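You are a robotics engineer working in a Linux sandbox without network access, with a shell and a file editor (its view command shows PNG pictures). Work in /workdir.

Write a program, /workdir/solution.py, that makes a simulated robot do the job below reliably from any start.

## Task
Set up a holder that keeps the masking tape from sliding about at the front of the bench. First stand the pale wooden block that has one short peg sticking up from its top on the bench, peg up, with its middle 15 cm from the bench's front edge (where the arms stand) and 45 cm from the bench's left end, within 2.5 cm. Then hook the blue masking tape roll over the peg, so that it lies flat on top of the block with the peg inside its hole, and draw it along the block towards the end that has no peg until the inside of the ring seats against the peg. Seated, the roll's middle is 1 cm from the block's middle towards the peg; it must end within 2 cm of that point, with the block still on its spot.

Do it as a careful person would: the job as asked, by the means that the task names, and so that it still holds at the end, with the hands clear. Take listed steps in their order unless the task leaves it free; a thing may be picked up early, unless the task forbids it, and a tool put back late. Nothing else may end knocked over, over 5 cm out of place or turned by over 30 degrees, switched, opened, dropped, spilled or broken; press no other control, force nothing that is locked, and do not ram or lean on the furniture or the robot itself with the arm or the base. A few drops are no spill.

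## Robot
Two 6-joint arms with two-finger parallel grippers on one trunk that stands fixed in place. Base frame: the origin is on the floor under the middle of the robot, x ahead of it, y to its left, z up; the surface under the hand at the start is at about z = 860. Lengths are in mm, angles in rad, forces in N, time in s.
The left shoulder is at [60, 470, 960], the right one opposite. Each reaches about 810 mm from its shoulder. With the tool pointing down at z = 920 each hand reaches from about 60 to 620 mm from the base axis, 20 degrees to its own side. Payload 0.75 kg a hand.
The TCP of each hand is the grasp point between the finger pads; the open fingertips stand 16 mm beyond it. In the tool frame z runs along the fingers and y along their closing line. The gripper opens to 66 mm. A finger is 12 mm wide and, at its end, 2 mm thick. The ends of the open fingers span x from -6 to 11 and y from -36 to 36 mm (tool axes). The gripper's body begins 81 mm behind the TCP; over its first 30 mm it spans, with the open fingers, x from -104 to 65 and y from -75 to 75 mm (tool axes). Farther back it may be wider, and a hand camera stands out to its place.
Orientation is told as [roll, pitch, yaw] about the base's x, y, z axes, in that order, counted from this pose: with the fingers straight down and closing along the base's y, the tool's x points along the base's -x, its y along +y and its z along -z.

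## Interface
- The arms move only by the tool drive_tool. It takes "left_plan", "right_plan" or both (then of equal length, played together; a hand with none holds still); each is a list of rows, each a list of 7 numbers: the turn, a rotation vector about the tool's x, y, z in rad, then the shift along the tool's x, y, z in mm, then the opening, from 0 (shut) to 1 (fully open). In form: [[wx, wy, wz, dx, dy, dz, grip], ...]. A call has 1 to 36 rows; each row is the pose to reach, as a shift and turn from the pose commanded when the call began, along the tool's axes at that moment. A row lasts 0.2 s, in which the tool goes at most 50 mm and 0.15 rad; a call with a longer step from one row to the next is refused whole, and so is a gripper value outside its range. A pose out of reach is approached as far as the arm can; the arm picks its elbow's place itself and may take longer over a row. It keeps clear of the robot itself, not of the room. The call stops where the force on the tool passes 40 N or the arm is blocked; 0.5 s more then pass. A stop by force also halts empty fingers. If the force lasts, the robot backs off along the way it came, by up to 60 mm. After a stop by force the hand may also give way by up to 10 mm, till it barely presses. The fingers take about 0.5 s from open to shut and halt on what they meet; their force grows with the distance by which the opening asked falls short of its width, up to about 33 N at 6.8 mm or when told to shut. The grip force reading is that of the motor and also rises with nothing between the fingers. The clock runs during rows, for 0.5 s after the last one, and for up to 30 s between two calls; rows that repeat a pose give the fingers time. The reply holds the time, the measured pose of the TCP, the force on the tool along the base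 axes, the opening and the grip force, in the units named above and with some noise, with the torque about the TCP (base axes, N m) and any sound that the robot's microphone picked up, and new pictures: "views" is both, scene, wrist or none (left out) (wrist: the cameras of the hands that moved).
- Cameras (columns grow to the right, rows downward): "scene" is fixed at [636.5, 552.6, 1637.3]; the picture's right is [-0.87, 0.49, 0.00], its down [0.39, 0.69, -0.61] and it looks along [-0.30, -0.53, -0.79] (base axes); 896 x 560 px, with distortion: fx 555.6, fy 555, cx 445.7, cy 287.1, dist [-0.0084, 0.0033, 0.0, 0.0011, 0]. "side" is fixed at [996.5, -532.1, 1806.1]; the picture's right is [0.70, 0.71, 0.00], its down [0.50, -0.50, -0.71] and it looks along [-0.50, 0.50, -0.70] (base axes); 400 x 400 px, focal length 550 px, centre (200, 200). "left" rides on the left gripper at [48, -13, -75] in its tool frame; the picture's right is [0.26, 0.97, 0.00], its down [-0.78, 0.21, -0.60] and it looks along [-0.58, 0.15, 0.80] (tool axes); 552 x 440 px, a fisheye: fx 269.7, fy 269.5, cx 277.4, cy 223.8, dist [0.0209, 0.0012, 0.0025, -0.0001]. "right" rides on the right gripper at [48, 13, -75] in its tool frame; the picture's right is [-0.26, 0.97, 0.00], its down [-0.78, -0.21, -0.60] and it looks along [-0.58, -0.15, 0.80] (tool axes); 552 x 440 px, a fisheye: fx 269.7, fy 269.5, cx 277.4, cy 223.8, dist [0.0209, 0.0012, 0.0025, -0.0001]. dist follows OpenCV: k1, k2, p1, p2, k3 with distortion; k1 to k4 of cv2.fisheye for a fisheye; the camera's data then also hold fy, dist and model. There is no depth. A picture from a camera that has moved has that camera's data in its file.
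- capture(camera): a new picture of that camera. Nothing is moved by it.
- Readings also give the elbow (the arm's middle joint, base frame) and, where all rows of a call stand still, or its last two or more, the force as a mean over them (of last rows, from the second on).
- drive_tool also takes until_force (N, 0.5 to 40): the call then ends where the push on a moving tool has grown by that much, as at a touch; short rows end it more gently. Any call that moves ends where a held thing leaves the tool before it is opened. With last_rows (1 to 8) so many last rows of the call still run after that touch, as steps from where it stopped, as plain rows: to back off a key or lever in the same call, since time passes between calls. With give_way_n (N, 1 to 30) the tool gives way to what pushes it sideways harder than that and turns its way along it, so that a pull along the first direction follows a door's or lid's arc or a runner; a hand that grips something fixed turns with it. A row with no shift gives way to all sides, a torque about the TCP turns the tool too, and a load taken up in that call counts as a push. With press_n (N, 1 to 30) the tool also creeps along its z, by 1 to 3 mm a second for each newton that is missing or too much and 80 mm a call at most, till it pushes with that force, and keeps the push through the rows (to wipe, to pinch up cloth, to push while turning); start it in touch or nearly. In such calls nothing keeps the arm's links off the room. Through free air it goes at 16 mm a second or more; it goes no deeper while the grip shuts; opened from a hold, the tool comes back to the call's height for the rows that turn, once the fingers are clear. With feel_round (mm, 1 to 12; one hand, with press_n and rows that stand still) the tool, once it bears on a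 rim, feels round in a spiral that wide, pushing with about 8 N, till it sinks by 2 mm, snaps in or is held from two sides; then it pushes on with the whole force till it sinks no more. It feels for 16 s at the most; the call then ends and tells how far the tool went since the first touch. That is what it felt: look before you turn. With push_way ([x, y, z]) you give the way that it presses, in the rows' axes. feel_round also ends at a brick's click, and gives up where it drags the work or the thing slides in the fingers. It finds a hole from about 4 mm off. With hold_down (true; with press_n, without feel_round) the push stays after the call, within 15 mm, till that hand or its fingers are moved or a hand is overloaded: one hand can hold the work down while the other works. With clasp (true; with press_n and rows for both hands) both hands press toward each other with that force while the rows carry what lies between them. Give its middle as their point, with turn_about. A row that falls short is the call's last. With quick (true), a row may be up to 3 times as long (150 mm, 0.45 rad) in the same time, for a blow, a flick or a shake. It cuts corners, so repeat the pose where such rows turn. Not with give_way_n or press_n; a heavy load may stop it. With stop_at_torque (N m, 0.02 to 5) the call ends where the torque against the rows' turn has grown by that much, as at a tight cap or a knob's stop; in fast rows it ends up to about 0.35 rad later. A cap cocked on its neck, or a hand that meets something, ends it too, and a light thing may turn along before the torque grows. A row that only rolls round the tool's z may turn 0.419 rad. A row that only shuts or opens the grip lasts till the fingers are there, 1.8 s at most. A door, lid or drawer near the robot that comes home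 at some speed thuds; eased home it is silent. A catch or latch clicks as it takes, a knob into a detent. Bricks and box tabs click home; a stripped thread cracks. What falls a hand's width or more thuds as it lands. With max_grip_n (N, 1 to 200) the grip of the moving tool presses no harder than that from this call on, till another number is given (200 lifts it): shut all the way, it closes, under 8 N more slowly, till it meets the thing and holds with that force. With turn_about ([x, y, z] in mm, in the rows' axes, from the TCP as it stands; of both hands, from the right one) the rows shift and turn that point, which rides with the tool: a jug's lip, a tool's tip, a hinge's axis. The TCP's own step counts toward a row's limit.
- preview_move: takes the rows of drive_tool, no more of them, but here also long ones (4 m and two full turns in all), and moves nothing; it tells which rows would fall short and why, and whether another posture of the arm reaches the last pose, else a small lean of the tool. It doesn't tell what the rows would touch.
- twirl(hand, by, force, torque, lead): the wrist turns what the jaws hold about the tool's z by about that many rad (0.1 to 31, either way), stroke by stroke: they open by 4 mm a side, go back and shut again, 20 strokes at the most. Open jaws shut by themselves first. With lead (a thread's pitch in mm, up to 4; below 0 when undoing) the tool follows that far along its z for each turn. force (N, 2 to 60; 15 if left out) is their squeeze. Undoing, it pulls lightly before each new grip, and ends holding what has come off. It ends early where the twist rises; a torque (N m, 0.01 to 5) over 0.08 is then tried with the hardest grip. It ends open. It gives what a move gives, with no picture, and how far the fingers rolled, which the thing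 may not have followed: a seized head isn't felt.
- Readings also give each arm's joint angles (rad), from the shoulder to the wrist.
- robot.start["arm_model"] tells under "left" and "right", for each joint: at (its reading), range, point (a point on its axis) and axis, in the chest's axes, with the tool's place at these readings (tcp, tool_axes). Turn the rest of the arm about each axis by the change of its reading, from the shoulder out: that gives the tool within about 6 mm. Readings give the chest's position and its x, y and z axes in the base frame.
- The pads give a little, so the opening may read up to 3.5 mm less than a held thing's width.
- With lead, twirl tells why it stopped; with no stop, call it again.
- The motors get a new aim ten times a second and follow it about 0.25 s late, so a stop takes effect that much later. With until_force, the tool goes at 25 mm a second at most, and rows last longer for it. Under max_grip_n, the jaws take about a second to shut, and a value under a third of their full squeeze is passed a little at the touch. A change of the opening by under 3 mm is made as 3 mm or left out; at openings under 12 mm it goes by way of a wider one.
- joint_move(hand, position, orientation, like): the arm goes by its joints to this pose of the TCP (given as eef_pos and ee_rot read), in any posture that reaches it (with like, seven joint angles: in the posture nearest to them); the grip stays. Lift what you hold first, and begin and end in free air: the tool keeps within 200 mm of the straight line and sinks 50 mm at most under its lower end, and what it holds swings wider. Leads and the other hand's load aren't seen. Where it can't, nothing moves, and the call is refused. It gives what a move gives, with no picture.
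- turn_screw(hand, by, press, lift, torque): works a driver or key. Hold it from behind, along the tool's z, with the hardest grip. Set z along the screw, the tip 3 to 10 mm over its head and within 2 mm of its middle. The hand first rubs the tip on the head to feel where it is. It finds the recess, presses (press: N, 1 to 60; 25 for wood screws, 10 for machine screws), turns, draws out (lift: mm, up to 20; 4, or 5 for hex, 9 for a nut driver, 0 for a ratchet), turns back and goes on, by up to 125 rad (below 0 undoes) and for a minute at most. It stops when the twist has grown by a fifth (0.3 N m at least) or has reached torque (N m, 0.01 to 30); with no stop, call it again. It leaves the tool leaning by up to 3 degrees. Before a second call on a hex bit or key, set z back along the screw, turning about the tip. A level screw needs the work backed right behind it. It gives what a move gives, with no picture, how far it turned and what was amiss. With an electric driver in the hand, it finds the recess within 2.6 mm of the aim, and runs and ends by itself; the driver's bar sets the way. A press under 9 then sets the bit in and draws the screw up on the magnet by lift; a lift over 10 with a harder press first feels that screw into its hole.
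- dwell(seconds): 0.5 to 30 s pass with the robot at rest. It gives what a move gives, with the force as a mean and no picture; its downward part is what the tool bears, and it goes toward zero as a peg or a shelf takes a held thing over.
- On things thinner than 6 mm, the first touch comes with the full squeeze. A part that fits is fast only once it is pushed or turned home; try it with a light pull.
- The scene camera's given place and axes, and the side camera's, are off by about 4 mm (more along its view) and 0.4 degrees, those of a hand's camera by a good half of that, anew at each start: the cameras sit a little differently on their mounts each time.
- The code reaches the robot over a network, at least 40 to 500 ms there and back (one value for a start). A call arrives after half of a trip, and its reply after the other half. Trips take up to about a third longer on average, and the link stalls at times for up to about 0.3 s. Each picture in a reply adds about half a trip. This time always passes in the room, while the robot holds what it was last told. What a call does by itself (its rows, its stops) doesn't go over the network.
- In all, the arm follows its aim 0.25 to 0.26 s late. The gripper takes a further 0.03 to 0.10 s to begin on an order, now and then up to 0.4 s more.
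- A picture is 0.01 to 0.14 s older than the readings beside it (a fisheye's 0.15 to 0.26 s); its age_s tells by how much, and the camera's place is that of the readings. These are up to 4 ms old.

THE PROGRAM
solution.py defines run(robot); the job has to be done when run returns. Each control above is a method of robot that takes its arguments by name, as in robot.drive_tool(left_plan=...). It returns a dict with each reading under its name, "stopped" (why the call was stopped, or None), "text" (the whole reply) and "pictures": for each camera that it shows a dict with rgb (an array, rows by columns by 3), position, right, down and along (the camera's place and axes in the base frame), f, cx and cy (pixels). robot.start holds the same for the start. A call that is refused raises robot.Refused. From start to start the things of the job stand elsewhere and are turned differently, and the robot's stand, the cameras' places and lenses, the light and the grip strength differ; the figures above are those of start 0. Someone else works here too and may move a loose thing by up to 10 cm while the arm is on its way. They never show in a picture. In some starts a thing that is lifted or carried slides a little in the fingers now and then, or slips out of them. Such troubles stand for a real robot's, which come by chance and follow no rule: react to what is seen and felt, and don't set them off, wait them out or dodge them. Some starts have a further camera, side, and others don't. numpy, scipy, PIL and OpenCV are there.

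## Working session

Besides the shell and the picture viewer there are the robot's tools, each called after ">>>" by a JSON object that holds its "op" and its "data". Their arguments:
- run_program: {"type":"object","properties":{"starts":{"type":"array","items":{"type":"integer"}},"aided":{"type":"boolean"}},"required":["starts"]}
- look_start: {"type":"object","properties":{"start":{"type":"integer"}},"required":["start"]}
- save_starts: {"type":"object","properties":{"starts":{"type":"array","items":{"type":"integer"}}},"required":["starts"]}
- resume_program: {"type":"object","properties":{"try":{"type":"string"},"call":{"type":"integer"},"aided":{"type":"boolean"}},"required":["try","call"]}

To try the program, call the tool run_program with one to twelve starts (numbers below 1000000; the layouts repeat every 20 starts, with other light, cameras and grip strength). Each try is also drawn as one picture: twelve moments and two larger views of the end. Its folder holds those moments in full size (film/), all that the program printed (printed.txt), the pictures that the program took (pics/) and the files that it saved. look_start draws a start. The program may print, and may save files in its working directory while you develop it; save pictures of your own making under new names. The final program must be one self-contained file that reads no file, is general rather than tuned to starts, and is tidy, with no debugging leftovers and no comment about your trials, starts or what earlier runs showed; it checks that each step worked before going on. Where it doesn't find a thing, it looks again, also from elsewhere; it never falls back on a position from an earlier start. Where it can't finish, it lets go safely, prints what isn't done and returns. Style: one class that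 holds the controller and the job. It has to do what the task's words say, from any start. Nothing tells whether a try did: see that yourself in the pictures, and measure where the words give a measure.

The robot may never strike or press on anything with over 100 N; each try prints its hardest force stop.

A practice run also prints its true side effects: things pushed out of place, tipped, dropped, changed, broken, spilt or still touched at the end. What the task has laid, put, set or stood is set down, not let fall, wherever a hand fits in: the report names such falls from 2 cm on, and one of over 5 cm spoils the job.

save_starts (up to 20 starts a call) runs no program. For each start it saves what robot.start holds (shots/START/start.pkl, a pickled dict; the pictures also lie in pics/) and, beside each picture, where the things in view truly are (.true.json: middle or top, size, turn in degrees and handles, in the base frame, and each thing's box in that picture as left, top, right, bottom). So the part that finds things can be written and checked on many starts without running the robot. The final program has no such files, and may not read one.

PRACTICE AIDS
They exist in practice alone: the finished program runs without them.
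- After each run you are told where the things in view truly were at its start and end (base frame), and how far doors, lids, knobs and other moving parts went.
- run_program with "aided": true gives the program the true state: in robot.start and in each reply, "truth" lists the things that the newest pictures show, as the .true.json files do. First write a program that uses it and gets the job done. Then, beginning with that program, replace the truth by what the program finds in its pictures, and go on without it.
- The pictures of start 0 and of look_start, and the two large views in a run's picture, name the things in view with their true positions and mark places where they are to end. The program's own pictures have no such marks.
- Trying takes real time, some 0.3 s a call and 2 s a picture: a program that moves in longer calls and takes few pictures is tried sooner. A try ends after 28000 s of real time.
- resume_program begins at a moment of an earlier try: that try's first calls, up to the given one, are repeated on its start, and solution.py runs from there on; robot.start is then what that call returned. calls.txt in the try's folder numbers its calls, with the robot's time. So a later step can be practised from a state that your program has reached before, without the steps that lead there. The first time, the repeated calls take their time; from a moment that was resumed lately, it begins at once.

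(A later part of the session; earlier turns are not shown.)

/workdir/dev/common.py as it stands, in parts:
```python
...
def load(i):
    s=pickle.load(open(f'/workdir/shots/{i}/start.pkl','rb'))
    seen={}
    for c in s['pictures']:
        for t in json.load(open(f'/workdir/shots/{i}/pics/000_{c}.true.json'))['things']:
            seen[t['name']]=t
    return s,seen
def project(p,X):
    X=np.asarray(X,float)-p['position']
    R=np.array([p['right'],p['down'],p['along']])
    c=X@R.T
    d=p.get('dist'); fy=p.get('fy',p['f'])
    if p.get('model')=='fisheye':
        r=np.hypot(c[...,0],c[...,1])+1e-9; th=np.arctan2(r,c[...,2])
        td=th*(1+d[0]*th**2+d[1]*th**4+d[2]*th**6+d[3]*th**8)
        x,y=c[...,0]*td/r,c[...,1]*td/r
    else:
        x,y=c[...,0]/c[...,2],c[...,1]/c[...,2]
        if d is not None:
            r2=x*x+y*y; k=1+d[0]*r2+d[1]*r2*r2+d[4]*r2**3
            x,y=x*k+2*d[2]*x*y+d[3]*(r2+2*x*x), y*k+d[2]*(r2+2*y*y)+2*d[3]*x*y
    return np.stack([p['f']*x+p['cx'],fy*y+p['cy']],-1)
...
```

```bash
cd /workdir && cat > dev/vision.py <<'EOF'
import cv2
import numpy as np
from scipy.spatial.transform import Rotation

# The things of the job (mm).
BENCH_Z = 860.0
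BLOCK_LENGTH, BLOCK_WIDTH, BLOCK_HEIGHT = 160.0, 50.0, 40.0
PEG_OFFSET, PEG_RADIUS, PEG_HEIGHT = 40.0, 6.0, 18.0
ROLL_RADIUS, CORE_RADIUS, HOLE_RADIUS, ROLL_HEIGHT = 56.0, 41.0, 38.0, 25.0
UP = np.array([0.0, 0.0, 1.0])


def turn(rotvec):
    return Rotation.from_rotvec(rotvec).as_matrix()


def heading(yaw):
    return np.array([np.cos(yaw), np.sin(yaw), 0.0])


def project(view, points):
    """Pixel positions of base-frame points; those behind the lens land outside the picture."""
    axes = np.array([view["right"], view["down"], view["along"]])
    x, y, z = np.moveaxis((points - view["position"]) @ axes.T, -1, 0)
    k = view.get("dist")
    if view.get("model") == "fisheye":
        side = np.hypot(x, y) + 1e-9
        angle = np.arctan2(side, z)
        bent = angle * np.polyval([k[3], k[2], k[1], k[0], 1.0], angle ** 2)
        x, y = x * bent / side, y * bent / side
    else:
        depth = np.maximum(z, 1e-3)
        x, y = np.clip(x / depth, -2, 2), np.clip(y / depth, -2, 2)
        if k is not None:
            r2 = x * x + y * y
            gain = np.polyval([k[4], k[1], k[0], 1.0], r2)
            x, y = (x * gain + 2 * k[2] * x * y + k[3] * (r2 + 2 * x * x),
                    y * gain + 2 * k[3] * x * y + k[2] * (r2 + 2 * y * y))
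    return np.stack([view["f"] * x + view["cx"], view.get("fy", view["f"]) * y + view["cy"]], -1)


def sample(image, pixels):
    pixels = pixels.astype(np.float32)
    return cv2.remap(image, pixels[..., 0], pixels[..., 1], cv2.INTER_LINEAR)


def level_grid(centre, half, step):
    """Points of a level square about centre; rows run along x, columns along y."""
    span = np.arange(-half, half + 1e-6, step)
    x, y = np.meshgrid(span, span, indexing="ij")
    return centre + np.stack([x, y, np.zeros_like(x)], -1)


def study(picture):
    """The picture with colour maps added, all relative to the bench's own colour."""
    rgb = cv2.GaussianBlur(picture["rgb"].astype(np.float32), (0, 0), 0.7) + 4
    spots = sample(rgb, project(picture, level_grid(np.array([500.0, 0.0, BENCH_Z]), 400, 8)))
    spots = spots.reshape(-1, 3)
    spots = spots[spots[:, 0] > 0] if (spots[:, 0] > 0).sum() > 50 else rgb.reshape(-1, 3)
    bright = spots[spots[:, 0] >= 0.7 * np.percentile(spots[:, 0], 90)]
    rgb /= np.median(bright, axis=0)
    r, g, b = np.moveaxis(np.log(rgb), -1, 0)
    clear = cv2.erode((rgb.max(-1) > 0.33).astype(np.uint8), np.ones((3, 3), np.uint8))
    return dict(picture, clear=clear.astype(np.float32),
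                pale=g + 0.8 * (r - b) - 6.0 * ((r - g) - 0.6 * (g - b)),
                orange=np.clip(r - b, -0.15, 0.6),
                blue=rgb[..., 2] - rgb[..., 0],
                tape=np.clip(((b - g) - 0.45) / 0.2, 0, 1) * clear,
                wood=np.clip(rgb[..., 0] - 1.5 * np.maximum(rgb[..., 2] - rgb[..., 0], 0), 0, 1.1))


def disc(outer, inner, step):
    span = np.arange(-round(outer / step), round(outer / step) + 1) * step
    radius = np.hypot(*np.meshgrid(span, span))
    kernel = ((radius <= outer) & (radius >= inner)).astype(np.float32)
    return kernel / kernel.sum()


def search_block(view, near, radius):
    """Best guess (score, foot point, yaw towards the peg) for a pale top with an orange peg."""
    step = 2.5
    grid = level_grid(np.array([near[0], near[1], BENCH_Z + BLOCK_HEIGHT]), radius + 100, step)
    pixels, peg_pixels = project(view, grid), project(view, grid + UP * PEG_HEIGHT / 2)
    clear = sample(view["clear"], pixels) * (sample(view["blue"], pixels) < 0.25)
    peg_clear = sample(view["clear"], peg_pixels)
    orange = sample(view["orange"], peg_pixels) * peg_clear
    peg = (cv2.filter2D(orange, -1, disc(5, 0, step))
           - 2 * np.maximum(cv2.filter2D(orange, -1, disc(22, 13, step)) - 0.02, 0))
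    peg = cv2.dilate(np.clip(peg / 0.25, 0, 1), np.ones((3, 3), np.uint8))
    layers = np.dstack([sample(view["pale"], pixels) * clear, clear, peg]).astype(np.float32)
    size = len(grid)
    middle = (size - 1) / 2

    def shifted(image, along, across):
        return np.roll(image, (-round(along / step), -round(across / step)), (0, 1))

    def contrast(turned, window, offset):
        """How much paler the strip on the near side of each point is than that on its far side."""
        strip = cv2.blur(turned[..., :2], window)
        mean = strip[..., 0] / (strip[..., 1] + 1e-3)
        before, after = -np.array(offset), np.array(offset)
        seen = np.minimum(shifted(strip[..., 1], *before), shifted(strip[..., 1], *after))
        return np.clip((shifted(mean, *before) - shifted(mean, *after)) / 0.15, -1, 1) * seen

    best = (-np.inf, None, None)
    for yaw in np.radians(np.arange(0, 180, 3)):
        warp = cv2.getRotationMatrix2D((middle, middle), -np.degrees(yaw), 1.0)
        turned = cv2.warpAffine(layers, warp, (size, size))
        sides, ends = contrast(turned, (3, 19), (0, 5)), contrast(turned, (17, 5), (7.5, 0))
        outline = sum(sign * shifted(sides, along, sign * BLOCK_WIDTH / 2)
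                      for along in (-50, 0, 50) for sign in (-1, 1))
        outline += sum(1.5 * sign * shifted(ends, sign * BLOCK_LENGTH / 2, 0) for sign in (-1, 1))
        for sign in (-1, 1):
            score = (outline + 5 * shifted(turned[..., 2], sign * PEG_OFFSET, 0)) / 14
            score[np.hypot(*(np.indices(score.shape) - middle)) * step > radius] = -1
            row, column = np.unravel_index(np.argmax(score), score.shape)
            if score[row, column] > best[0]:
                offset = turn(UP * yaw) @ [(row - middle) * step, (column - middle) * step, 0]
                best = (float(score[row, column]), np.array([near[0], near[1], BENCH_Z]) + offset,
                        yaw if sign > 0 else yaw - np.pi)
    return best


def search_roll(view, near, radius):
    """Best guess (score, foot point) for a flat blue ring whose foot is at near's height."""
    step = 2.0
    grid = level_grid(near + UP * ROLL_HEIGHT, radius + 80, step)
    tape = sample(view["tape"], project(view, grid))
    score = (cv2.filter2D(tape, -1, disc(ROLL_RADIUS, CORE_RADIUS, step))
             - cv2.filter2D(tape, -1, disc(CORE_RADIUS - 3, 0, step)))
    score[np.linalg.norm((grid - near)[..., :2], axis=-1) > radius] = -1
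    at = np.unravel_index(np.argmax(score), score.shape)
    return float(score[at]), grid[at] - UP * ROLL_HEIGHT


def straight_edge(start, end, outward, colour, count):
    """Edge samples: (points, tangents, outward directions, colour map that falls outward)."""
    points = np.linspace(start, end, count)
    along = (points[-1] - points[0]) / np.linalg.norm(points[-1] - points[0])
    return points, np.tile(along, (count, 1)), np.tile(outward, (count, 1)), colour


def round_edge(foot, radius, height, eye, colour, count, sign=1):
    """The silhouette of an upright cylinder as seen from eye; sign -1 for a hole's rim."""
    angle = np.linspace(0, 2 * np.pi, count, endpoint=False)
    outward = np.stack([np.cos(angle), np.sin(angle), np.zeros(count)], -1)
    facing = outward @ (eye - foot) > radius
    points = foot + radius * outward + np.outer(~facing, UP) * height
    return points, np.cross(UP, outward), sign * outward, colour


def block_edges(eye):
    a, b, h = BLOCK_LENGTH / 2, BLOCK_WIDTH / 2, BLOCK_HEIGHT
    edges = [straight_edge([5 - a, s * b, h], [a - 5, s * b, h], [0, s, 0], "pale", 26) for s in (-1, 1)]
    edges += [straight_edge([s * a, 4 - b, h], [s * a, b - 4, h], [s, 0, 0], "pale", 12) for s in (-1, 1)]
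    return edges + [round_edge(np.array([PEG_OFFSET, 0, h]), PEG_RADIUS, PEG_HEIGHT, eye, "orange", 14)]


def roll_edges(eye):
    return [round_edge(np.zeros(3), ROLL_RADIUS, ROLL_HEIGHT, eye, "blue", 72),
            round_edge(UP * ROLL_HEIGHT, CORE_RADIUS, 0, eye, "blue", 60, -1)]


def trace_edges(view, edges, pose, reach):
    """For each edge sample: where the picture shows the edge, its normal there and a weight."""
    found, normals, weights, visible = [], [], [], []
    for points, along, outward, colour in edges:
        at = project(view, pose(points))
        tangent = project(view, pose(points + along)) - at
        scale = np.linalg.norm(tangent, axis=1, keepdims=True) + 1e-6
        tangent /= scale
        normal = tangent[:, ::-1] * [1, -1]
        normal *= np.sign(np.sum(normal * (project(view, pose(points + outward)) - at), 1))[:, None]
        span = np.clip(reach * scale, 2.0, 30.0)
        blur = np.clip(span / 4, 0.9, 4.0)
        offsets = np.linspace(-1, 1, 41) * span
        slope, seen = 0.0, 1.0
        for slide in (-2, -1, 0, 1, 2):
            for gap in (-1.5, -0.6, 0.6, 1.5):
                pixels = ((at + tangent * slide * np.maximum(0.6 * scale, 1))[:, None]
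                          + normal[:, None] * (offsets + gap * blur)[..., None])
                slope = slope - np.sign(gap) * sample(view[colour], pixels) / 10
                seen = np.minimum(seen, sample(view["clear"], pixels))
                if colour == "pale":
                    seen = seen * (sample(view["blue"], pixels) < 0.25)
        slope = np.minimum(slope, 1.0) * (seen > 0.5)
        peak = np.argmax(slope * (1 - 0.3 * np.linspace(-1, 1, 41) ** 2), axis=1)
        rows = np.arange(len(at))
        near_peak = np.abs(offsets - offsets[rows, peak][:, None]) <= blur
        mass = np.maximum(slope - 0.7 * slope[rows, peak][:, None], 0) * near_peak + 1e-9 * near_peak
        found.append(at + normal * (np.sum(mass * offsets, 1) / mass.sum(1))[:, None])
        normals.append(normal)
        visible.append(seen[:, 20] > 0.5)
        weights.append(np.clip(slope[rows, peak] / 0.1, 0, 1) * visible[-1])
    return [np.concatenate(part) for part in (found, normals, weights, visible)]


def fit_shape(view, edges_of, guess, slack, pivot, reaches=(9, 6, 4, 2.5, 2)):
    """Fit [x, y, z, yaw, lean about x, lean about y] of a shape's foot point to the picture.

    The lean turns the whole shape about pivot, and slack says how far each number may stray from
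    the guess. Also returns the shares of the outline that are in view and that match.
    """
    def posed(state):
        spin, lean = turn(UP * state[3]), turn([state[4], state[5], 0])
        return lambda points: (points @ spin.T + state[:3] - pivot) @ lean.T + pivot

    guess = np.array(guess, float)
    state = guess.copy()
    nudges = np.diag([0.05, 0.05, 0.05, 5e-4, 5e-4, 5e-4])
    for reach in reaches:
        frame = posed(state)(np.vstack([np.zeros(3), np.eye(3)]))
        edges = edges_of((frame[1:] - frame[0]) @ (view["position"] - frame[0]))
        points = np.vstack([edge[0] for edge in edges])
        found, normals, weights, visible = trace_edges(view, edges, posed(state), reach)

        def misses(trial):
            return np.sum((project(view, posed(trial)(points)) - found) * normals, 1)

        for softness in (reach, 0.6 * reach, 0.4 * reach, 0.4 * reach):
            miss = misses(state)
            slopes = np.stack([(misses(state + n) - miss) / n.sum() for n in nudges], 1)
            trust = weights / (1 + (miss / softness) ** 2) / (2 * softness) ** 2
            prior = 1 / np.square(slack)
            state = state - np.linalg.solve(slopes.T @ (slopes * trust[:, None]) + np.diag(prior),
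                                            slopes.T @ (trust * miss) + prior * (state - guess))
    matched = weights * (np.abs(misses(state)) < 1.3)
    return state, visible.mean(), matched.sum() / max(visible.sum(), 1)
EOF
cat > dev/draw.py <<'EOF'
import numpy as np, cv2
def overlay(V,view,edges_of,state,pivot,im=None,k=1,col=(255,0,0)):
    if im is None: im=cv2.resize(view['rgb'],None,fx=k,fy=k,interpolation=cv2.INTER_CUBIC)
    spin,lean=V.turn(V.UP*state[3]),V.turn([state[4],state[5],0])
    pose=lambda p:(p@spin.T+state[:3]-pivot)@lean.T+pivot
    fr=pose(np.vstack([np.zeros(3),np.eye(3)]))
    for e in edges_of((fr[1:]-fr[0])@(view['position']-fr[0])):
        for u in V.project(view,pose(e[0])):
            cv2.circle(im,tuple(int(round(((a+.5)*k-.5)*8)) for a in u),8,col,-1,cv2.LINE_AA,3)
    return im
def sheet(ims,n,path):
    ims=list(ims)
    while len(ims)%n: ims.append(ims[0]*0)
    cv2.imwrite(path,np.vstack([np.hstack(ims[k:k+n]) for k in range(0,len(ims),n)])[:,:,::-1])
EOF
cat > dev/t1.py <<'EOF'
import sys,time; sys.path.insert(0,'dev')
from common import *
import vision as V
np.set_printoptions(precision=1,suppress=True,linewidth=200)
for i in range(20):
    s,t=load(i); out=f'{i:2d}'
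    for c in ('scene','side'):
        t0=time.time()
        v=V.study(s['pictures'][c])
        sc,p,yaw=V.search_block(v,[420,0],420)
        st,vis,m=V.fit_shape(v,V.block_edges,[*p,yaw,0,0],[20,20,.01,.2,1e-4,1e-4],p,(4,3,2,2))
        sr,pr=V.search_roll(v,np.array([420,100,860.]),450)
        s2,vis2,m2=V.fit_shape(v,V.roll_edges,[*pr,0,0,0],[20,20,.01,1e-4,1e-4,1e-4],pr,(4,3,2,2))
        out+=f" | B {sc:.2f} {vis:.2f} {m:.2f} {(st[:2]-t['dowelled rail']['centre'][:2])} {np.degrees(st[3]):.1f} R {sr:.2f} {vis2:.2f} {m2:.2f} {s2[:2]-t['masking tape']['centre'][:2]}"
    print(out,round(time.time()-t0,1))
EOF
python3 dev/t1.py
```

```text
 0 | B 1.00 1.00 0.97 [-3.5  0.5] -89.9 R 0.87 1.00 0.97 [-5.4 -2.2] | B 1.00 1.00 0.98 [ 7.2 -3.9] -90.4 R 0.77 1.00 1.00 [10.3 -7.1] 1.1
 1 | B 1.00 1.00 0.94 [4.1 7.4] -90.2 R 0.76 1.00 1.00 [ 6.8 10.7] | B 0.99 1.00 0.96 [-1.7 -6.7] -89.9 R 0.86 0.90 1.00 [-0.6 -2.6] 1.1
 2 | B 1.00 1.00 0.97 [16.5  3.4] -89.7 R 0.87 1.00 1.00 [12.1 -1.3] | B 0.90 0.63 1.00 [-3.8  1.1] -90.7 R 0.82 1.00 1.00 [-3.3  2.2] 1.1
 3 | B 1.00 1.00 0.97 [-7.9 -4.6] -90.2 R 0.91 1.00 1.00 [-7.1 -4.5] | B 1.00 1.00 1.00 [-1.1 -1.9] -90.2 R 0.79 1.00 1.00 [-0.3 -2.9] 1.2
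 4 | B 1.00 1.00 1.00 [-2.3 -8.8] -90.0 R 0.85 1.00 1.00 [-2.7 -7.1] | B 0.86 1.00 0.97 [-3.5 -5.1] -90.3 R 0.57 1.00 1.00 [-3.4 -2.9] 1.1
 5 | B 1.00 1.00 0.94 [ 1.8 -1.4] -89.9 R 0.80 0.88 1.00 [-0.4  3.6] | B 0.98 1.00 0.99 [-4.3 -8.6] -89.9 R 0.86 1.00 0.99 [-3.8 -4. ] 1.1
 6 | B 1.00 1.00 0.96 [-9.4  8.4] -89.7 R 0.81 1.00 1.00 [-10.5  14.5] | B 0.91 1.00 0.99 [-6.1  1.9] -90.4 R 0.70 1.00 1.00 [-5.4  2.6] 1.2
 7 | B 1.00 1.00 0.94 [0.5 0. ] -89.6 R 0.91 1.00 1.00 [-1.2  1.9] | B 0.94 1.00 0.99 [ 3.1 -1.9] -90.2 R 0.73 0.95 0.97 [ 2.  -2.4] 1.1
 8 | B 1.00 1.00 1.00 [7.3 6.4] -90.1 R 0.90 0.96 1.00 [6.9 6.1] | B 1.00 1.00 0.91 [4.6 4. ] -90.3 R 0.82 1.00 1.00 [5.7 3.6] 1.1
 9 | B 0.66 0.49 0.81 [-12.6  -3.1] -90.8 R 0.86 1.00 1.00 [-8.7  1.9] | B 0.74 0.54 0.95 [ 6.3 -6.1] -90.6 R 0.84 0.96 1.00 [ 5.4 -4.2] 1.1
10 | B 1.00 1.00 0.95 [ 2.5 -7.5] -89.7 R 0.69 0.93 1.00 [  0.8 -12.5] | B 0.92 1.00 0.84 [-1.5 -1.3] -89.5 R 0.84 1.00 1.00 [-2.4 -2.7] 1.1
11 | B 1.00 1.00 1.00 [ 0.7 -0.8] -90.3 R 0.86 1.00 1.00 [ 2.5 -1.1] | B 0.94 1.00 0.89 [2.5 3.8] -89.9 R 0.79 0.91 1.00 [1.4 0.3] 1.1
12 | B 0.79 0.71 0.98 [ 3.6 -7.9] -90.0 R 0.85 0.92 1.00 [ 2.  -8.3] | B 0.88 0.76 1.00 [ 2.3 -2.6] -89.9 R 0.59 1.00 0.95 [-2.1 -0.8] 1.1
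13 | B 0.99 1.00 0.92 [-3.3  2.8] -90.0 R 0.86 1.00 1.00 [-3.3  4.7] | B 1.00 1.00 0.98 [ 4.3 -4. ] -89.8 R 0.80 0.91 0.98 [ 3.  -2.6] 1.1
14 | B 1.00 1.00 0.95 [0.5 0.5] -89.9 R 0.85 1.00 1.00 [-1.  -0.6] | B 0.93 1.00 0.94 [-3.7 -9.5] -90.0 R 0.84 1.00 1.00 [-2.4 -2.9] 1.2
15 | B 0.88 0.93 0.52 [  6.3 -12.8] -99.1 R 0.86 0.93 1.00 [ -1.  -12.8] | B 0.94 0.92 0.97 [-0.8  0. ] -89.9 R 0.84 0.87 1.00 [-1.4 -0.6] 1.0
16 | B 1.00 1.00 0.95 [ 0.9 -0.4] -90.3 R 0.86 1.00 0.98 [-2.  -2.7] | B 0.97 1.00 0.96 [-3.5 -4. ] -90.1 R 0.78 1.00 1.00 [-2.2 -3.4] 1.2
17 | B 0.97 1.00 0.91 [0.8 7.7] -89.9 R 0.90 1.00 1.00 [0.1 4.4] | B 1.00 1.00 0.97 [-2.9  4.8] -90.0 R 0.77 1.00 1.00 [-3.5  4.8] 1.2
18 | B 0.97 1.00 0.94 [ 2.9 -1.1] -90.2 R 0.80 1.00 1.00 [ 3.4 -0.9] | B 0.97 1.00 0.89 [ 8.9 -2.9] -89.9 R 0.73 0.95 1.00 [ 7.8 -1. ] 1.0
19 | B 1.00 1.00 1.00 [14.9  4.8] -89.7 R 0.88 0.88 1.00 [12.5  5.1] | B 1.00 1.00 0.92 [0.  1.9] -89.8 R 0.79 1.00 1.00 [-1.2  2.3] 0.8
```

```bash
cd /workdir && python3 - <<'EOF'
s=open('dev/vision.py').read()
a=s.index('def study('); b=s.index('def disc(')
s=s[:a]+'''def study(picture):
    """The picture with colour maps added, all relative to the bench's own colour."""
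    rgb = cv2.GaussianBlur(picture["rgb"].astype(np.float32), (0, 0), 0.7) + 4
    spots = sample(rgb, project(picture, level_grid(np.array([500.0, 0.0, BENCH_Z]), 400, 8)))
    spots = spots.reshape(-1, 3)
    spots = spots[spots[:, 0] > 0] if (spots[:, 0] > 0).sum() > 50 else rgb.reshape(-1, 3)
    bright = spots[spots[:, 0] >= 0.7 * np.percentile(spots[:, 0], 90)]
    rgb /= np.median(bright, axis=0)
    red, green, blue = np.moveaxis(rgb, -1, 0)
    dark = rgb.max(-1) < 0.33
    warmth = np.clip(np.log(red / blue), -0.15, 0.6) * ~dark
    # This mix of the colours hides the grain and tells the block's wood from the bench's.
    pinkness = np.clip(np.log(red / green) - 0.6 * np.log(green / blue), -0.04, 0.04) * ~dark
    return dict(picture, dark=dark, clear=np.ones_like(red), orange=warmth, blue=blue - red,
                pale=green + 0.8 * np.minimum(warmth, 0.15) - 6.0 * pinkness,
                tape=np.clip((np.log(blue / green) - 0.45) / 0.2, 0, 1) * ~dark,
                wood=np.clip(red - 1.5 * np.maximum(blue - red, 0), 0, 1.1))


def cover(view, hulls, margin):
    """Mask of the picture that the convex hulls of these point sets cover, grown by margin."""
    mask = np.zeros(view["dark"].shape, np.uint8)
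    for points in hulls:
        cv2.fillConvexPoly(mask, cv2.convexHull(project(view, points).round().astype(np.int32)), 1)
    return cv2.dilate(mask, np.ones((2 * margin + 1,) * 2, np.uint8)) > 0


def without_fingers(view, tcp, axes, gap):
    """A hand's view with its own fingers and the dark corners of the lens marked as hidden."""
    fingers = []
    for side in (-1, 1):
        tip = np.array([[x, side * (gap / 2 + y), 16] for x in (-6, 11) for y in (0, 3)])
        root = np.array([[x, side * (gap / 2 + y), -75] for x in (-30, 25) for y in (-5, 45)])
        fingers.append(tcp + np.linspace(tip, root, 8).reshape(-1, 3) @ axes.T)
    rows, columns = np.indices(view["dark"].shape)
    corners = np.hypot(columns - view["cx"], rows - view["cy"]) > 1.08 * view["f"]
    hidden = cover(view, fingers, 14) & (view["dark"] | (view["wood"] < 0.33) & (view["blue"] < 0.2))
    return dict(view, clear=1 - cv2.dilate(np.float32(hidden | corners), np.ones((5, 5), np.uint8)))


'''+s[b:]
s=s.replace('''    clear = sample(view["clear"], pixels) * (sample(view["blue"], pixels) < 0.25)
''','''    clear = sample(view["clear"], pixels)
''')
s=s.replace('''                if colour == "pale":
                    seen = seen * (sample(view["blue"], pixels) < 0.25)
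''','')
s=s.replace('tape = sample(view["tape"], project(view, grid))','tape = sample(view["tape"] * view["clear"], project(view, grid))')
open('dev/vision.py','w').write(s)
EOF
python3 dev/t1.py | sed -n '3p;10p;13p;16p'
cat > dev/t2.py <<'EOF'
import sys,time; sys.path.insert(0,'dev')
from common import *
import vision as V
from draw import *
from scipy.spatial.transform import Rotation as Rot
np.set_printoptions(precision=1,suppress=True,linewidth=200)
DOWN=np.diag([-1.,1.,-1.])
L=pickle.load(open('runs/002_start0/log.pkl','rb'))
ims=[]
for tag,r in L:
    if tag[0] not in 'BT' or not r.get('pictures'): continue
    h='right' if tag[0]=='B' else 'left'
    tcp=np.array(r[h+'_eef_pos']); R=Rot.from_euler('xyz',r[h+'_ee_rot']).as_matrix()@DOWN
    v=V.without_fingers(V.study(r['pictures'][h]),tcp,R,66)
    T={t['name']:t for t in r['truth']}
    if h=='right':
        sc,p,yaw=V.search_block(v,tcp,130); E=V.block_edges; tr=T['dowelled rail']['centre']
    else:
        sc,p=V.search_roll(v,np.r_[tcp[:2],860],130); yaw=0; E=V.roll_edges; tr=T['masking tape']['centre']
    st,vis,m=V.fit_shape(v,E,[*p,yaw,0,0],[25,25,8,.2 if h=='right' else 1e-4,.07,.07],tcp)
    print(f'{tag:12s} {sc:.2f} {vis:.2f} {m:.2f}','search',p[:2]-tr[:2],'fit',st[:3]-[*tr[:2],860],np.degrees(st[3:]))
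    im=v['rgb'].copy(); im[v['clear']<.5]//=2; im[v['clear']<.5,1]+=50
    ims.append(overlay(V,v,E,st,tcp,im))
sheet([ims[i] for i in (0,1,4,5,7,9,11,12,13)],3,'/tmp/a.png')
EOF
python3 dev/t2.py
```

```text
 2 | B 1.00 1.00 0.98 [16.6  3.2] -89.9 R 0.87 1.00 1.00 [12.1 -1.3] | B 1.00 1.00 0.98 [-4.9  1.1] -90.6 R 0.82 1.00 1.00 [-3.3  2.2] 1.3
 9 | B 0.97 1.00 0.82 [-13.4  -3.8] -90.4 R 0.86 1.00 1.00 [-8.7  1.9] | B 0.99 1.00 0.96 [ 5.5 -6.5] -90.1 R 0.84 1.00 1.00 [ 5.4 -4.2] 1.3
12 | B 1.00 1.00 0.98 [ 3.3 -7.9] -89.9 R 0.85 1.00 1.00 [ 2.1 -8.2] | B 0.97 1.00 0.99 [ 1.8 -2.9] -89.9 R 0.59 1.00 0.95 [-2.1 -0.8] 1.3
15 | B 1.00 1.00 0.99 [ -0.6 -11.3] -89.9 R 0.86 1.00 1.00 [ -1.  -12.7] | B 1.00 1.00 0.99 [-0.9 -1. ] -90.1 R 0.84 1.00 1.00 [-1.3 -0.6] 1.3
B90_0_130    0.95 1.00 1.00 search [-6.7  7.9] fit [-5.4 -0.8  2. ] [-92.9   2.6   1. ]
B90_0_70     0.92 0.92 0.98 search [-4.1  0.9] fit [-4.3 -4.3  1.1] [-93.    3.    0.4]
B90_20_130   0.91 1.00 0.69 search [-1.9 -5.4] fit [ -1.4 -16.6   3.8] [-93.6   2.5   0.4]
B90_20_90    0.84 0.89 0.83 search [2.  0.1] fit [-0.6 -5.3  2.3] [-93.6   3.4   0.2]
B90_20_55    0.79 0.86 0.55 search [  1.1 -13.8] fit [ -0.2 -15.2   0.4] [-94.8   0.1  -0.8]
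B90_30_60    0.72 0.83 0.50 search [  6.2 -13.6] fit [  2.8 -22.    0.3] [-94.6   1.3  -2.3]
B-90_0_120   0.78 0.67 0.93 search [0.1 1.8] fit [-0.5 -1.1  0.5] [-92.6   2.1  -0.3]
B-90_0_60    0.46 0.88 0.37 search [-74.6  13.4] fit [-69.1  16.3  -2.1] [ 3.6 -2.9  0.4]
T0_0_130     0.65 0.89 1.00 search [-3.1 -8.6] fit [-4.2 -4.1  2.3] [-0.  -1.9 -0.9]
T0_0_60      0.65 0.77 1.00 search [-2.9 -7.7] fit [-3.9 -4.2  2.4] [-0.  -2.  -0.7]
T0_20_130    0.64 0.90 0.99 search [ -2.  -10.3] fit [-5.8 -5.2  1.4] [-0.  -1.3 -1.2]
T0_20_60     0.54 0.77 1.00 search [-2.4 -8.3] fit [-4.4 -4.1  2.7] [-0.  -1.3 -0.9]
T-90_0_110   0.71 0.91 0.97 search [-1.5 -6.5] fit [-4.7 -1.6  1.7] [ 0.  -2.4 -1.6]
T-90_20_60   0.58 0.81 1.00 search [ 0.6 -1.5] fit [-1.8  0.3  3.8] [-0.  -1.6 -2. ]
```

View /tmp/a.png

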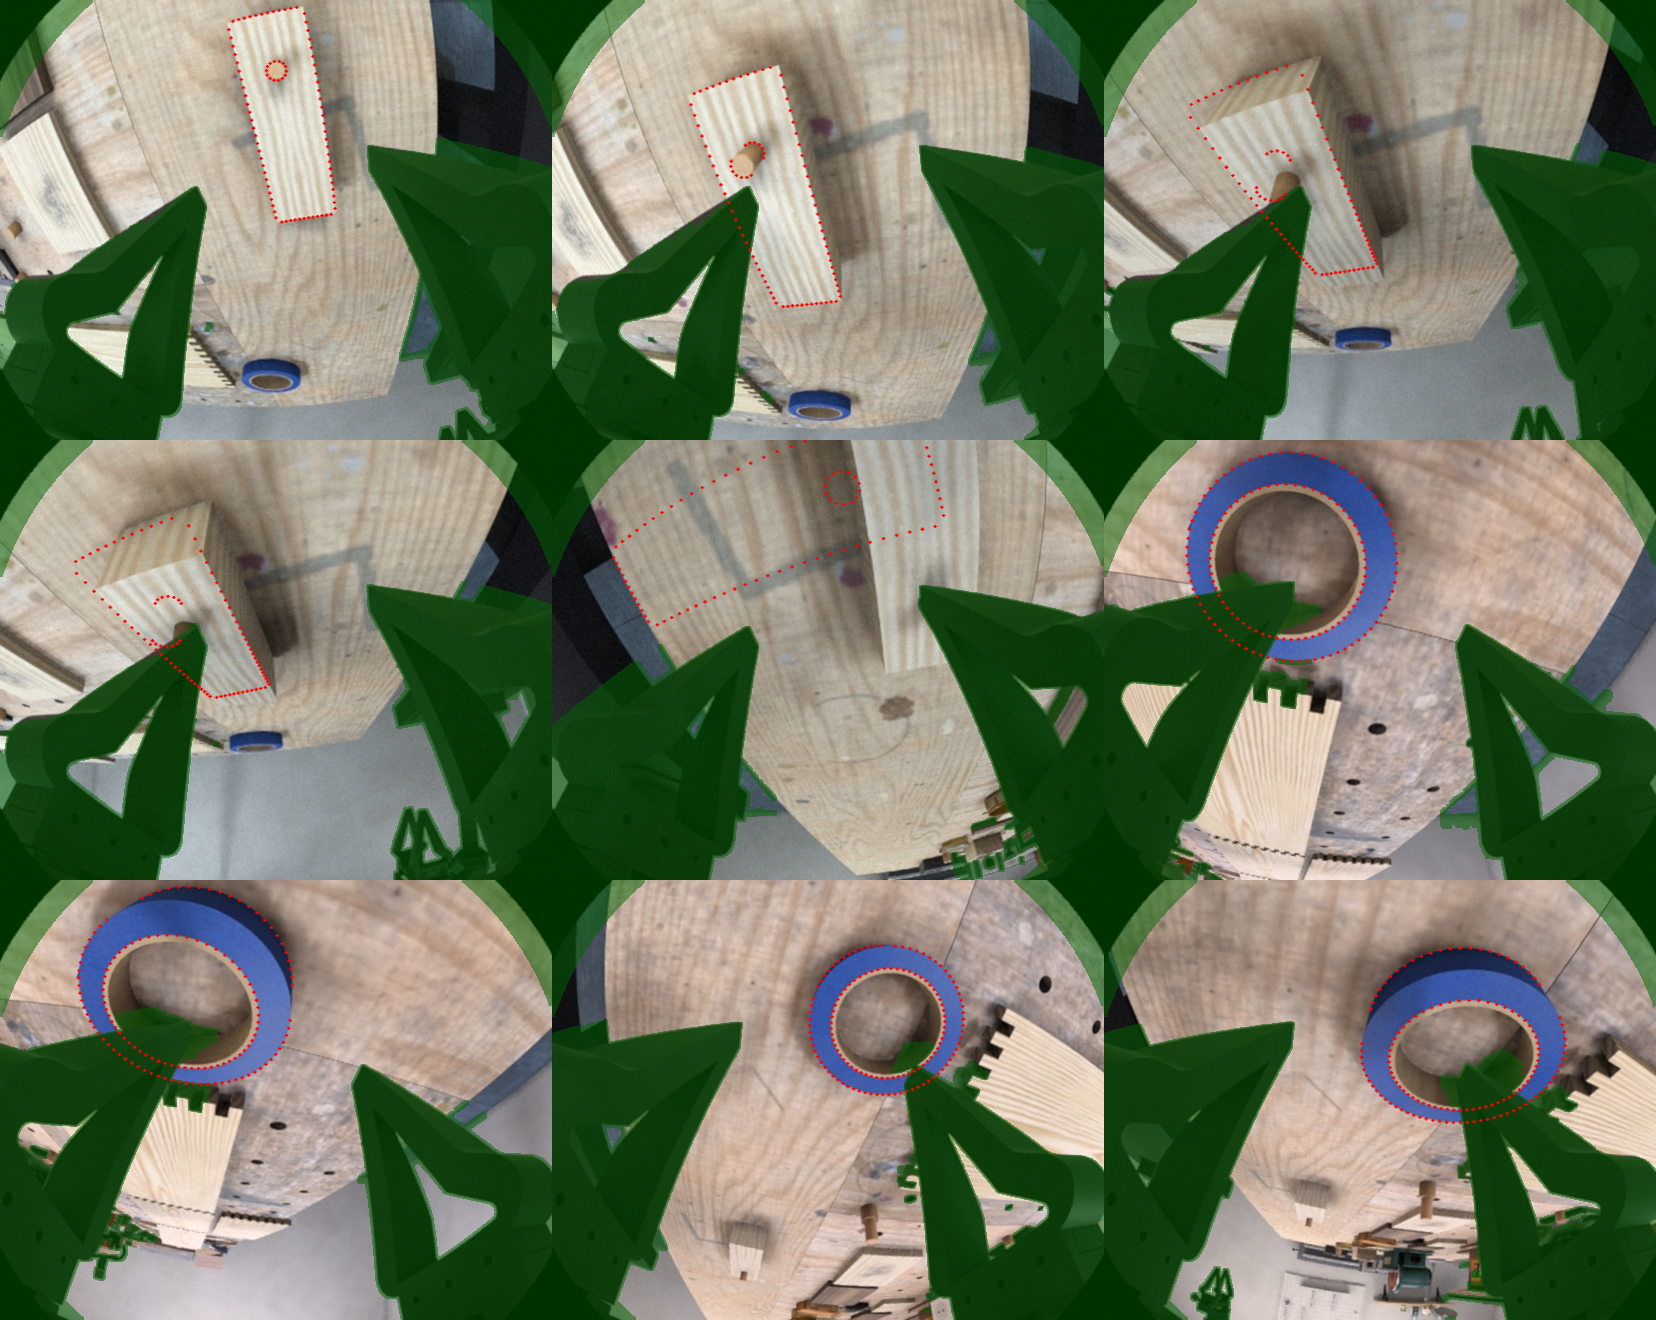

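```bash
cd /workdir && cat >> dev/vision.py <<'EOF'


def find_bench_edge(view, middle, outward_yaws, half_length, depth):
    """The bench's edge within depth of middle: (a point on it, yaw of its outward normal) or None."""
    step = 2.0
    along, across = np.meshgrid(np.arange(-half_length, half_length, step),
                                np.arange(-depth, depth, step), indexing="ij")
    best = (0.0, None, None, None)
    for yaw in outward_yaws:
        grid = middle + along[..., None] * heading(yaw + np.pi / 2) + across[..., None] * heading(yaw)
        pixels = project(view, grid)
        seen = cv2.erode(sample(view["clear"], pixels), np.ones((1, 11), np.uint8)) > 0.9
        wood = cv2.blur(sample(view["wood"], pixels), (5, 1))
        inside, outside = np.roll(wood, 3, 1), np.roll(wood, -3, 1)
        votes = np.clip((inside - outside) / (inside + 0.3), 0, 0.6) * (inside > 0.4) * seen
        votes[:, :6] = votes[:, -6:] = 0
        score = votes.sum(0) / (seen.sum(0) + 10)
        column = np.argmax(score)
        if score[column] > best[0]:
            best = (score[column], grid[votes[:, column] > 0.25, column], yaw)
    score, points, yaw = best[:3]
    if score < 0.33 or len(points) * step < 50:
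        return None
    centre = points.mean(0)
    ends = (points[[0, -1]] - centre) @ turn(UP * yaw)
    edge = [straight_edge(ends[0], ends[1], [1, 0, 0], "wood", 60)]
    turn_slack = 0.03 if len(outward_yaws) > 1 else 1e-4
    state, _, _ = fit_shape(view, lambda eye: edge, [*centre, yaw, 0, 0],
                            [10, 10, 0.01, turn_slack, 1e-4, 1e-4], centre, (4, 3, 2))
    return state[:3], state[3]
EOF
cat > dev/t3.py <<'EOF'
import sys,time; sys.path.insert(0,'dev')
from common import *
import vision as V
np.set_printoptions(precision=1,suppress=True,linewidth=200)
for i in range(20):
    s,t=load(i); out=f'{i:2d}'
    d=np.array(t['bench dog']['centre']); goal=np.array([d[0]-180,d[1]+25])
    for c in ('scene','side'):
        v=V.study(s['pictures'][c])
        sc,p,yaw=V.search_block(v,t['dowelled rail']['centre'],40)
        st,vis,m=V.fit_shape(v,V.block_edges,[*p,yaw,0,0],[20,20,.01,.2,1e-4,1e-4],p,(4,3,2,2))
        off=st[:2]-t['dowelled rail']['centre'][:2]
        f=V.find_bench_edge(v,np.array([300,50,860.]),np.pi+np.radians(np.arange(-10,10.1,1)),300,200)
        if f is None: out+=' | no front'; continue
        l=V.find_bench_edge(v,f[0]-V.heading(f[1])*200+V.heading(f[1]-np.pi/2)*450,[f[1]-np.pi/2],190,300)
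        out+=f" | front yaw {np.degrees(f[1])-180:5.1f}"
        if l is None: out+=' no left                  '; continue
        n,m=V.heading(f[1]),V.heading(l[1])
        spot=n*(f[0]@n-150)+m*(l[0]@m-450)
        out+=f" spot err {spot[:2]-goal} rel. block {spot[:2]-goal-off}"
    print(out)
EOF
python3 dev/t3.py
```

```text
 0 | front yaw   0.2 no left                   | front yaw  -0.6 spot err [  9.2 -10.3] rel. block [ 2.  -6.5]
 1 | front yaw  -0.4 spot err [ 5.  11.5] rel. block [1.  4.1] | front yaw  -0.1 no left                  
 2 | front yaw   0.6 spot err [15.7 -4.8] rel. block [-1. -8.] | front yaw  -0.1 no left                  
 3 | front yaw  -0.1 spot err [-7.6 -7. ] rel. block [ 0.3 -2.3] | front yaw  -0.2 spot err [-0.9 -5.9] rel. block [ 0.2 -4. ]
 4 | front yaw  -0.0 spot err [-3.  -8.4] rel. block [-0.8  0.5] | front yaw  -0.3 spot err [-5.  -5.7] rel. block [-1.6 -0.9]
 5 | front yaw   0.3 spot err [0.2 3.5] rel. block [-1.7  5. ] | front yaw  -0.0 no left                  
 6 | front yaw   0.4 spot err [-12.8  18.2] rel. block [-3.4  9.8] | front yaw  -0.2 spot err [-7.8  1.4] rel. block [-1.7 -0.6]
 7 | front yaw   0.3 spot err [0.  1.4] rel. block [-0.5  1.4] | front yaw  -1.1 spot err [-1.9 -4.3] rel. block [-4.8 -2. ]
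 8 | front yaw   0.1 no left                   | front yaw  -0.1 spot err [5.2 1.5] rel. block [ 0.6 -2.4]
 9 | front yaw  -0.4 spot err [-12.4   0.2] rel. block [1.  4.1] | front yaw   0.1 spot err [ 5.5 -5.9] rel. block [0.  0.6]
10 | front yaw   0.2 spot err [  2.7 -15.3] rel. block [ 0.2 -7.9] | front yaw   0.0 no left                  
11 | front yaw  -0.2 spot err [ 1.5 -4.1] rel. block [ 0.7 -3.4] | front yaw   0.2 spot err [ 1.5 -2.4] rel. block [-1.  -5.9]
12 | front yaw  -1.4 spot err [ -1.8 -10.5] rel. block [-5.1 -2.6] | front yaw  -1.3 spot err [-5.5 -0.1] rel. block [-7.3  2.8]
13 | front yaw   0.1 spot err [-3.4  3.6] rel. block [-0.2  0.8] | front yaw   0.2 spot err [ 3.9 -4.8] rel. block [-0.5 -0.6]
14 | front yaw   0.1 spot err [ 0.8 -2.7] rel. block [ 0.3 -3.3] | front yaw  -0.1 no left                  
15 | front yaw  -0.0 spot err [ -1.  -17.7] rel. block [-0.4 -6.4] | front yaw   0.2 no left                  
16 | front yaw   0.3 no left                   | front yaw  -0.2 spot err [-3.5 -6. ] rel. block [ 0.  -2.1]
17 | front yaw   0.0 spot err [1.9 1.8] rel. block [ 1.2 -5.8] | front yaw   0.1 no left                  
18 | front yaw  -0.1 spot err [ 3.9 -3.4] rel. block [ 0.9 -2.3] | front yaw   0.2 no left                  
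19 | front yaw   0.5 no left                   | front yaw   0.1 spot err [-0.7  0.3] rel. block [-0.7 -1.5]
```

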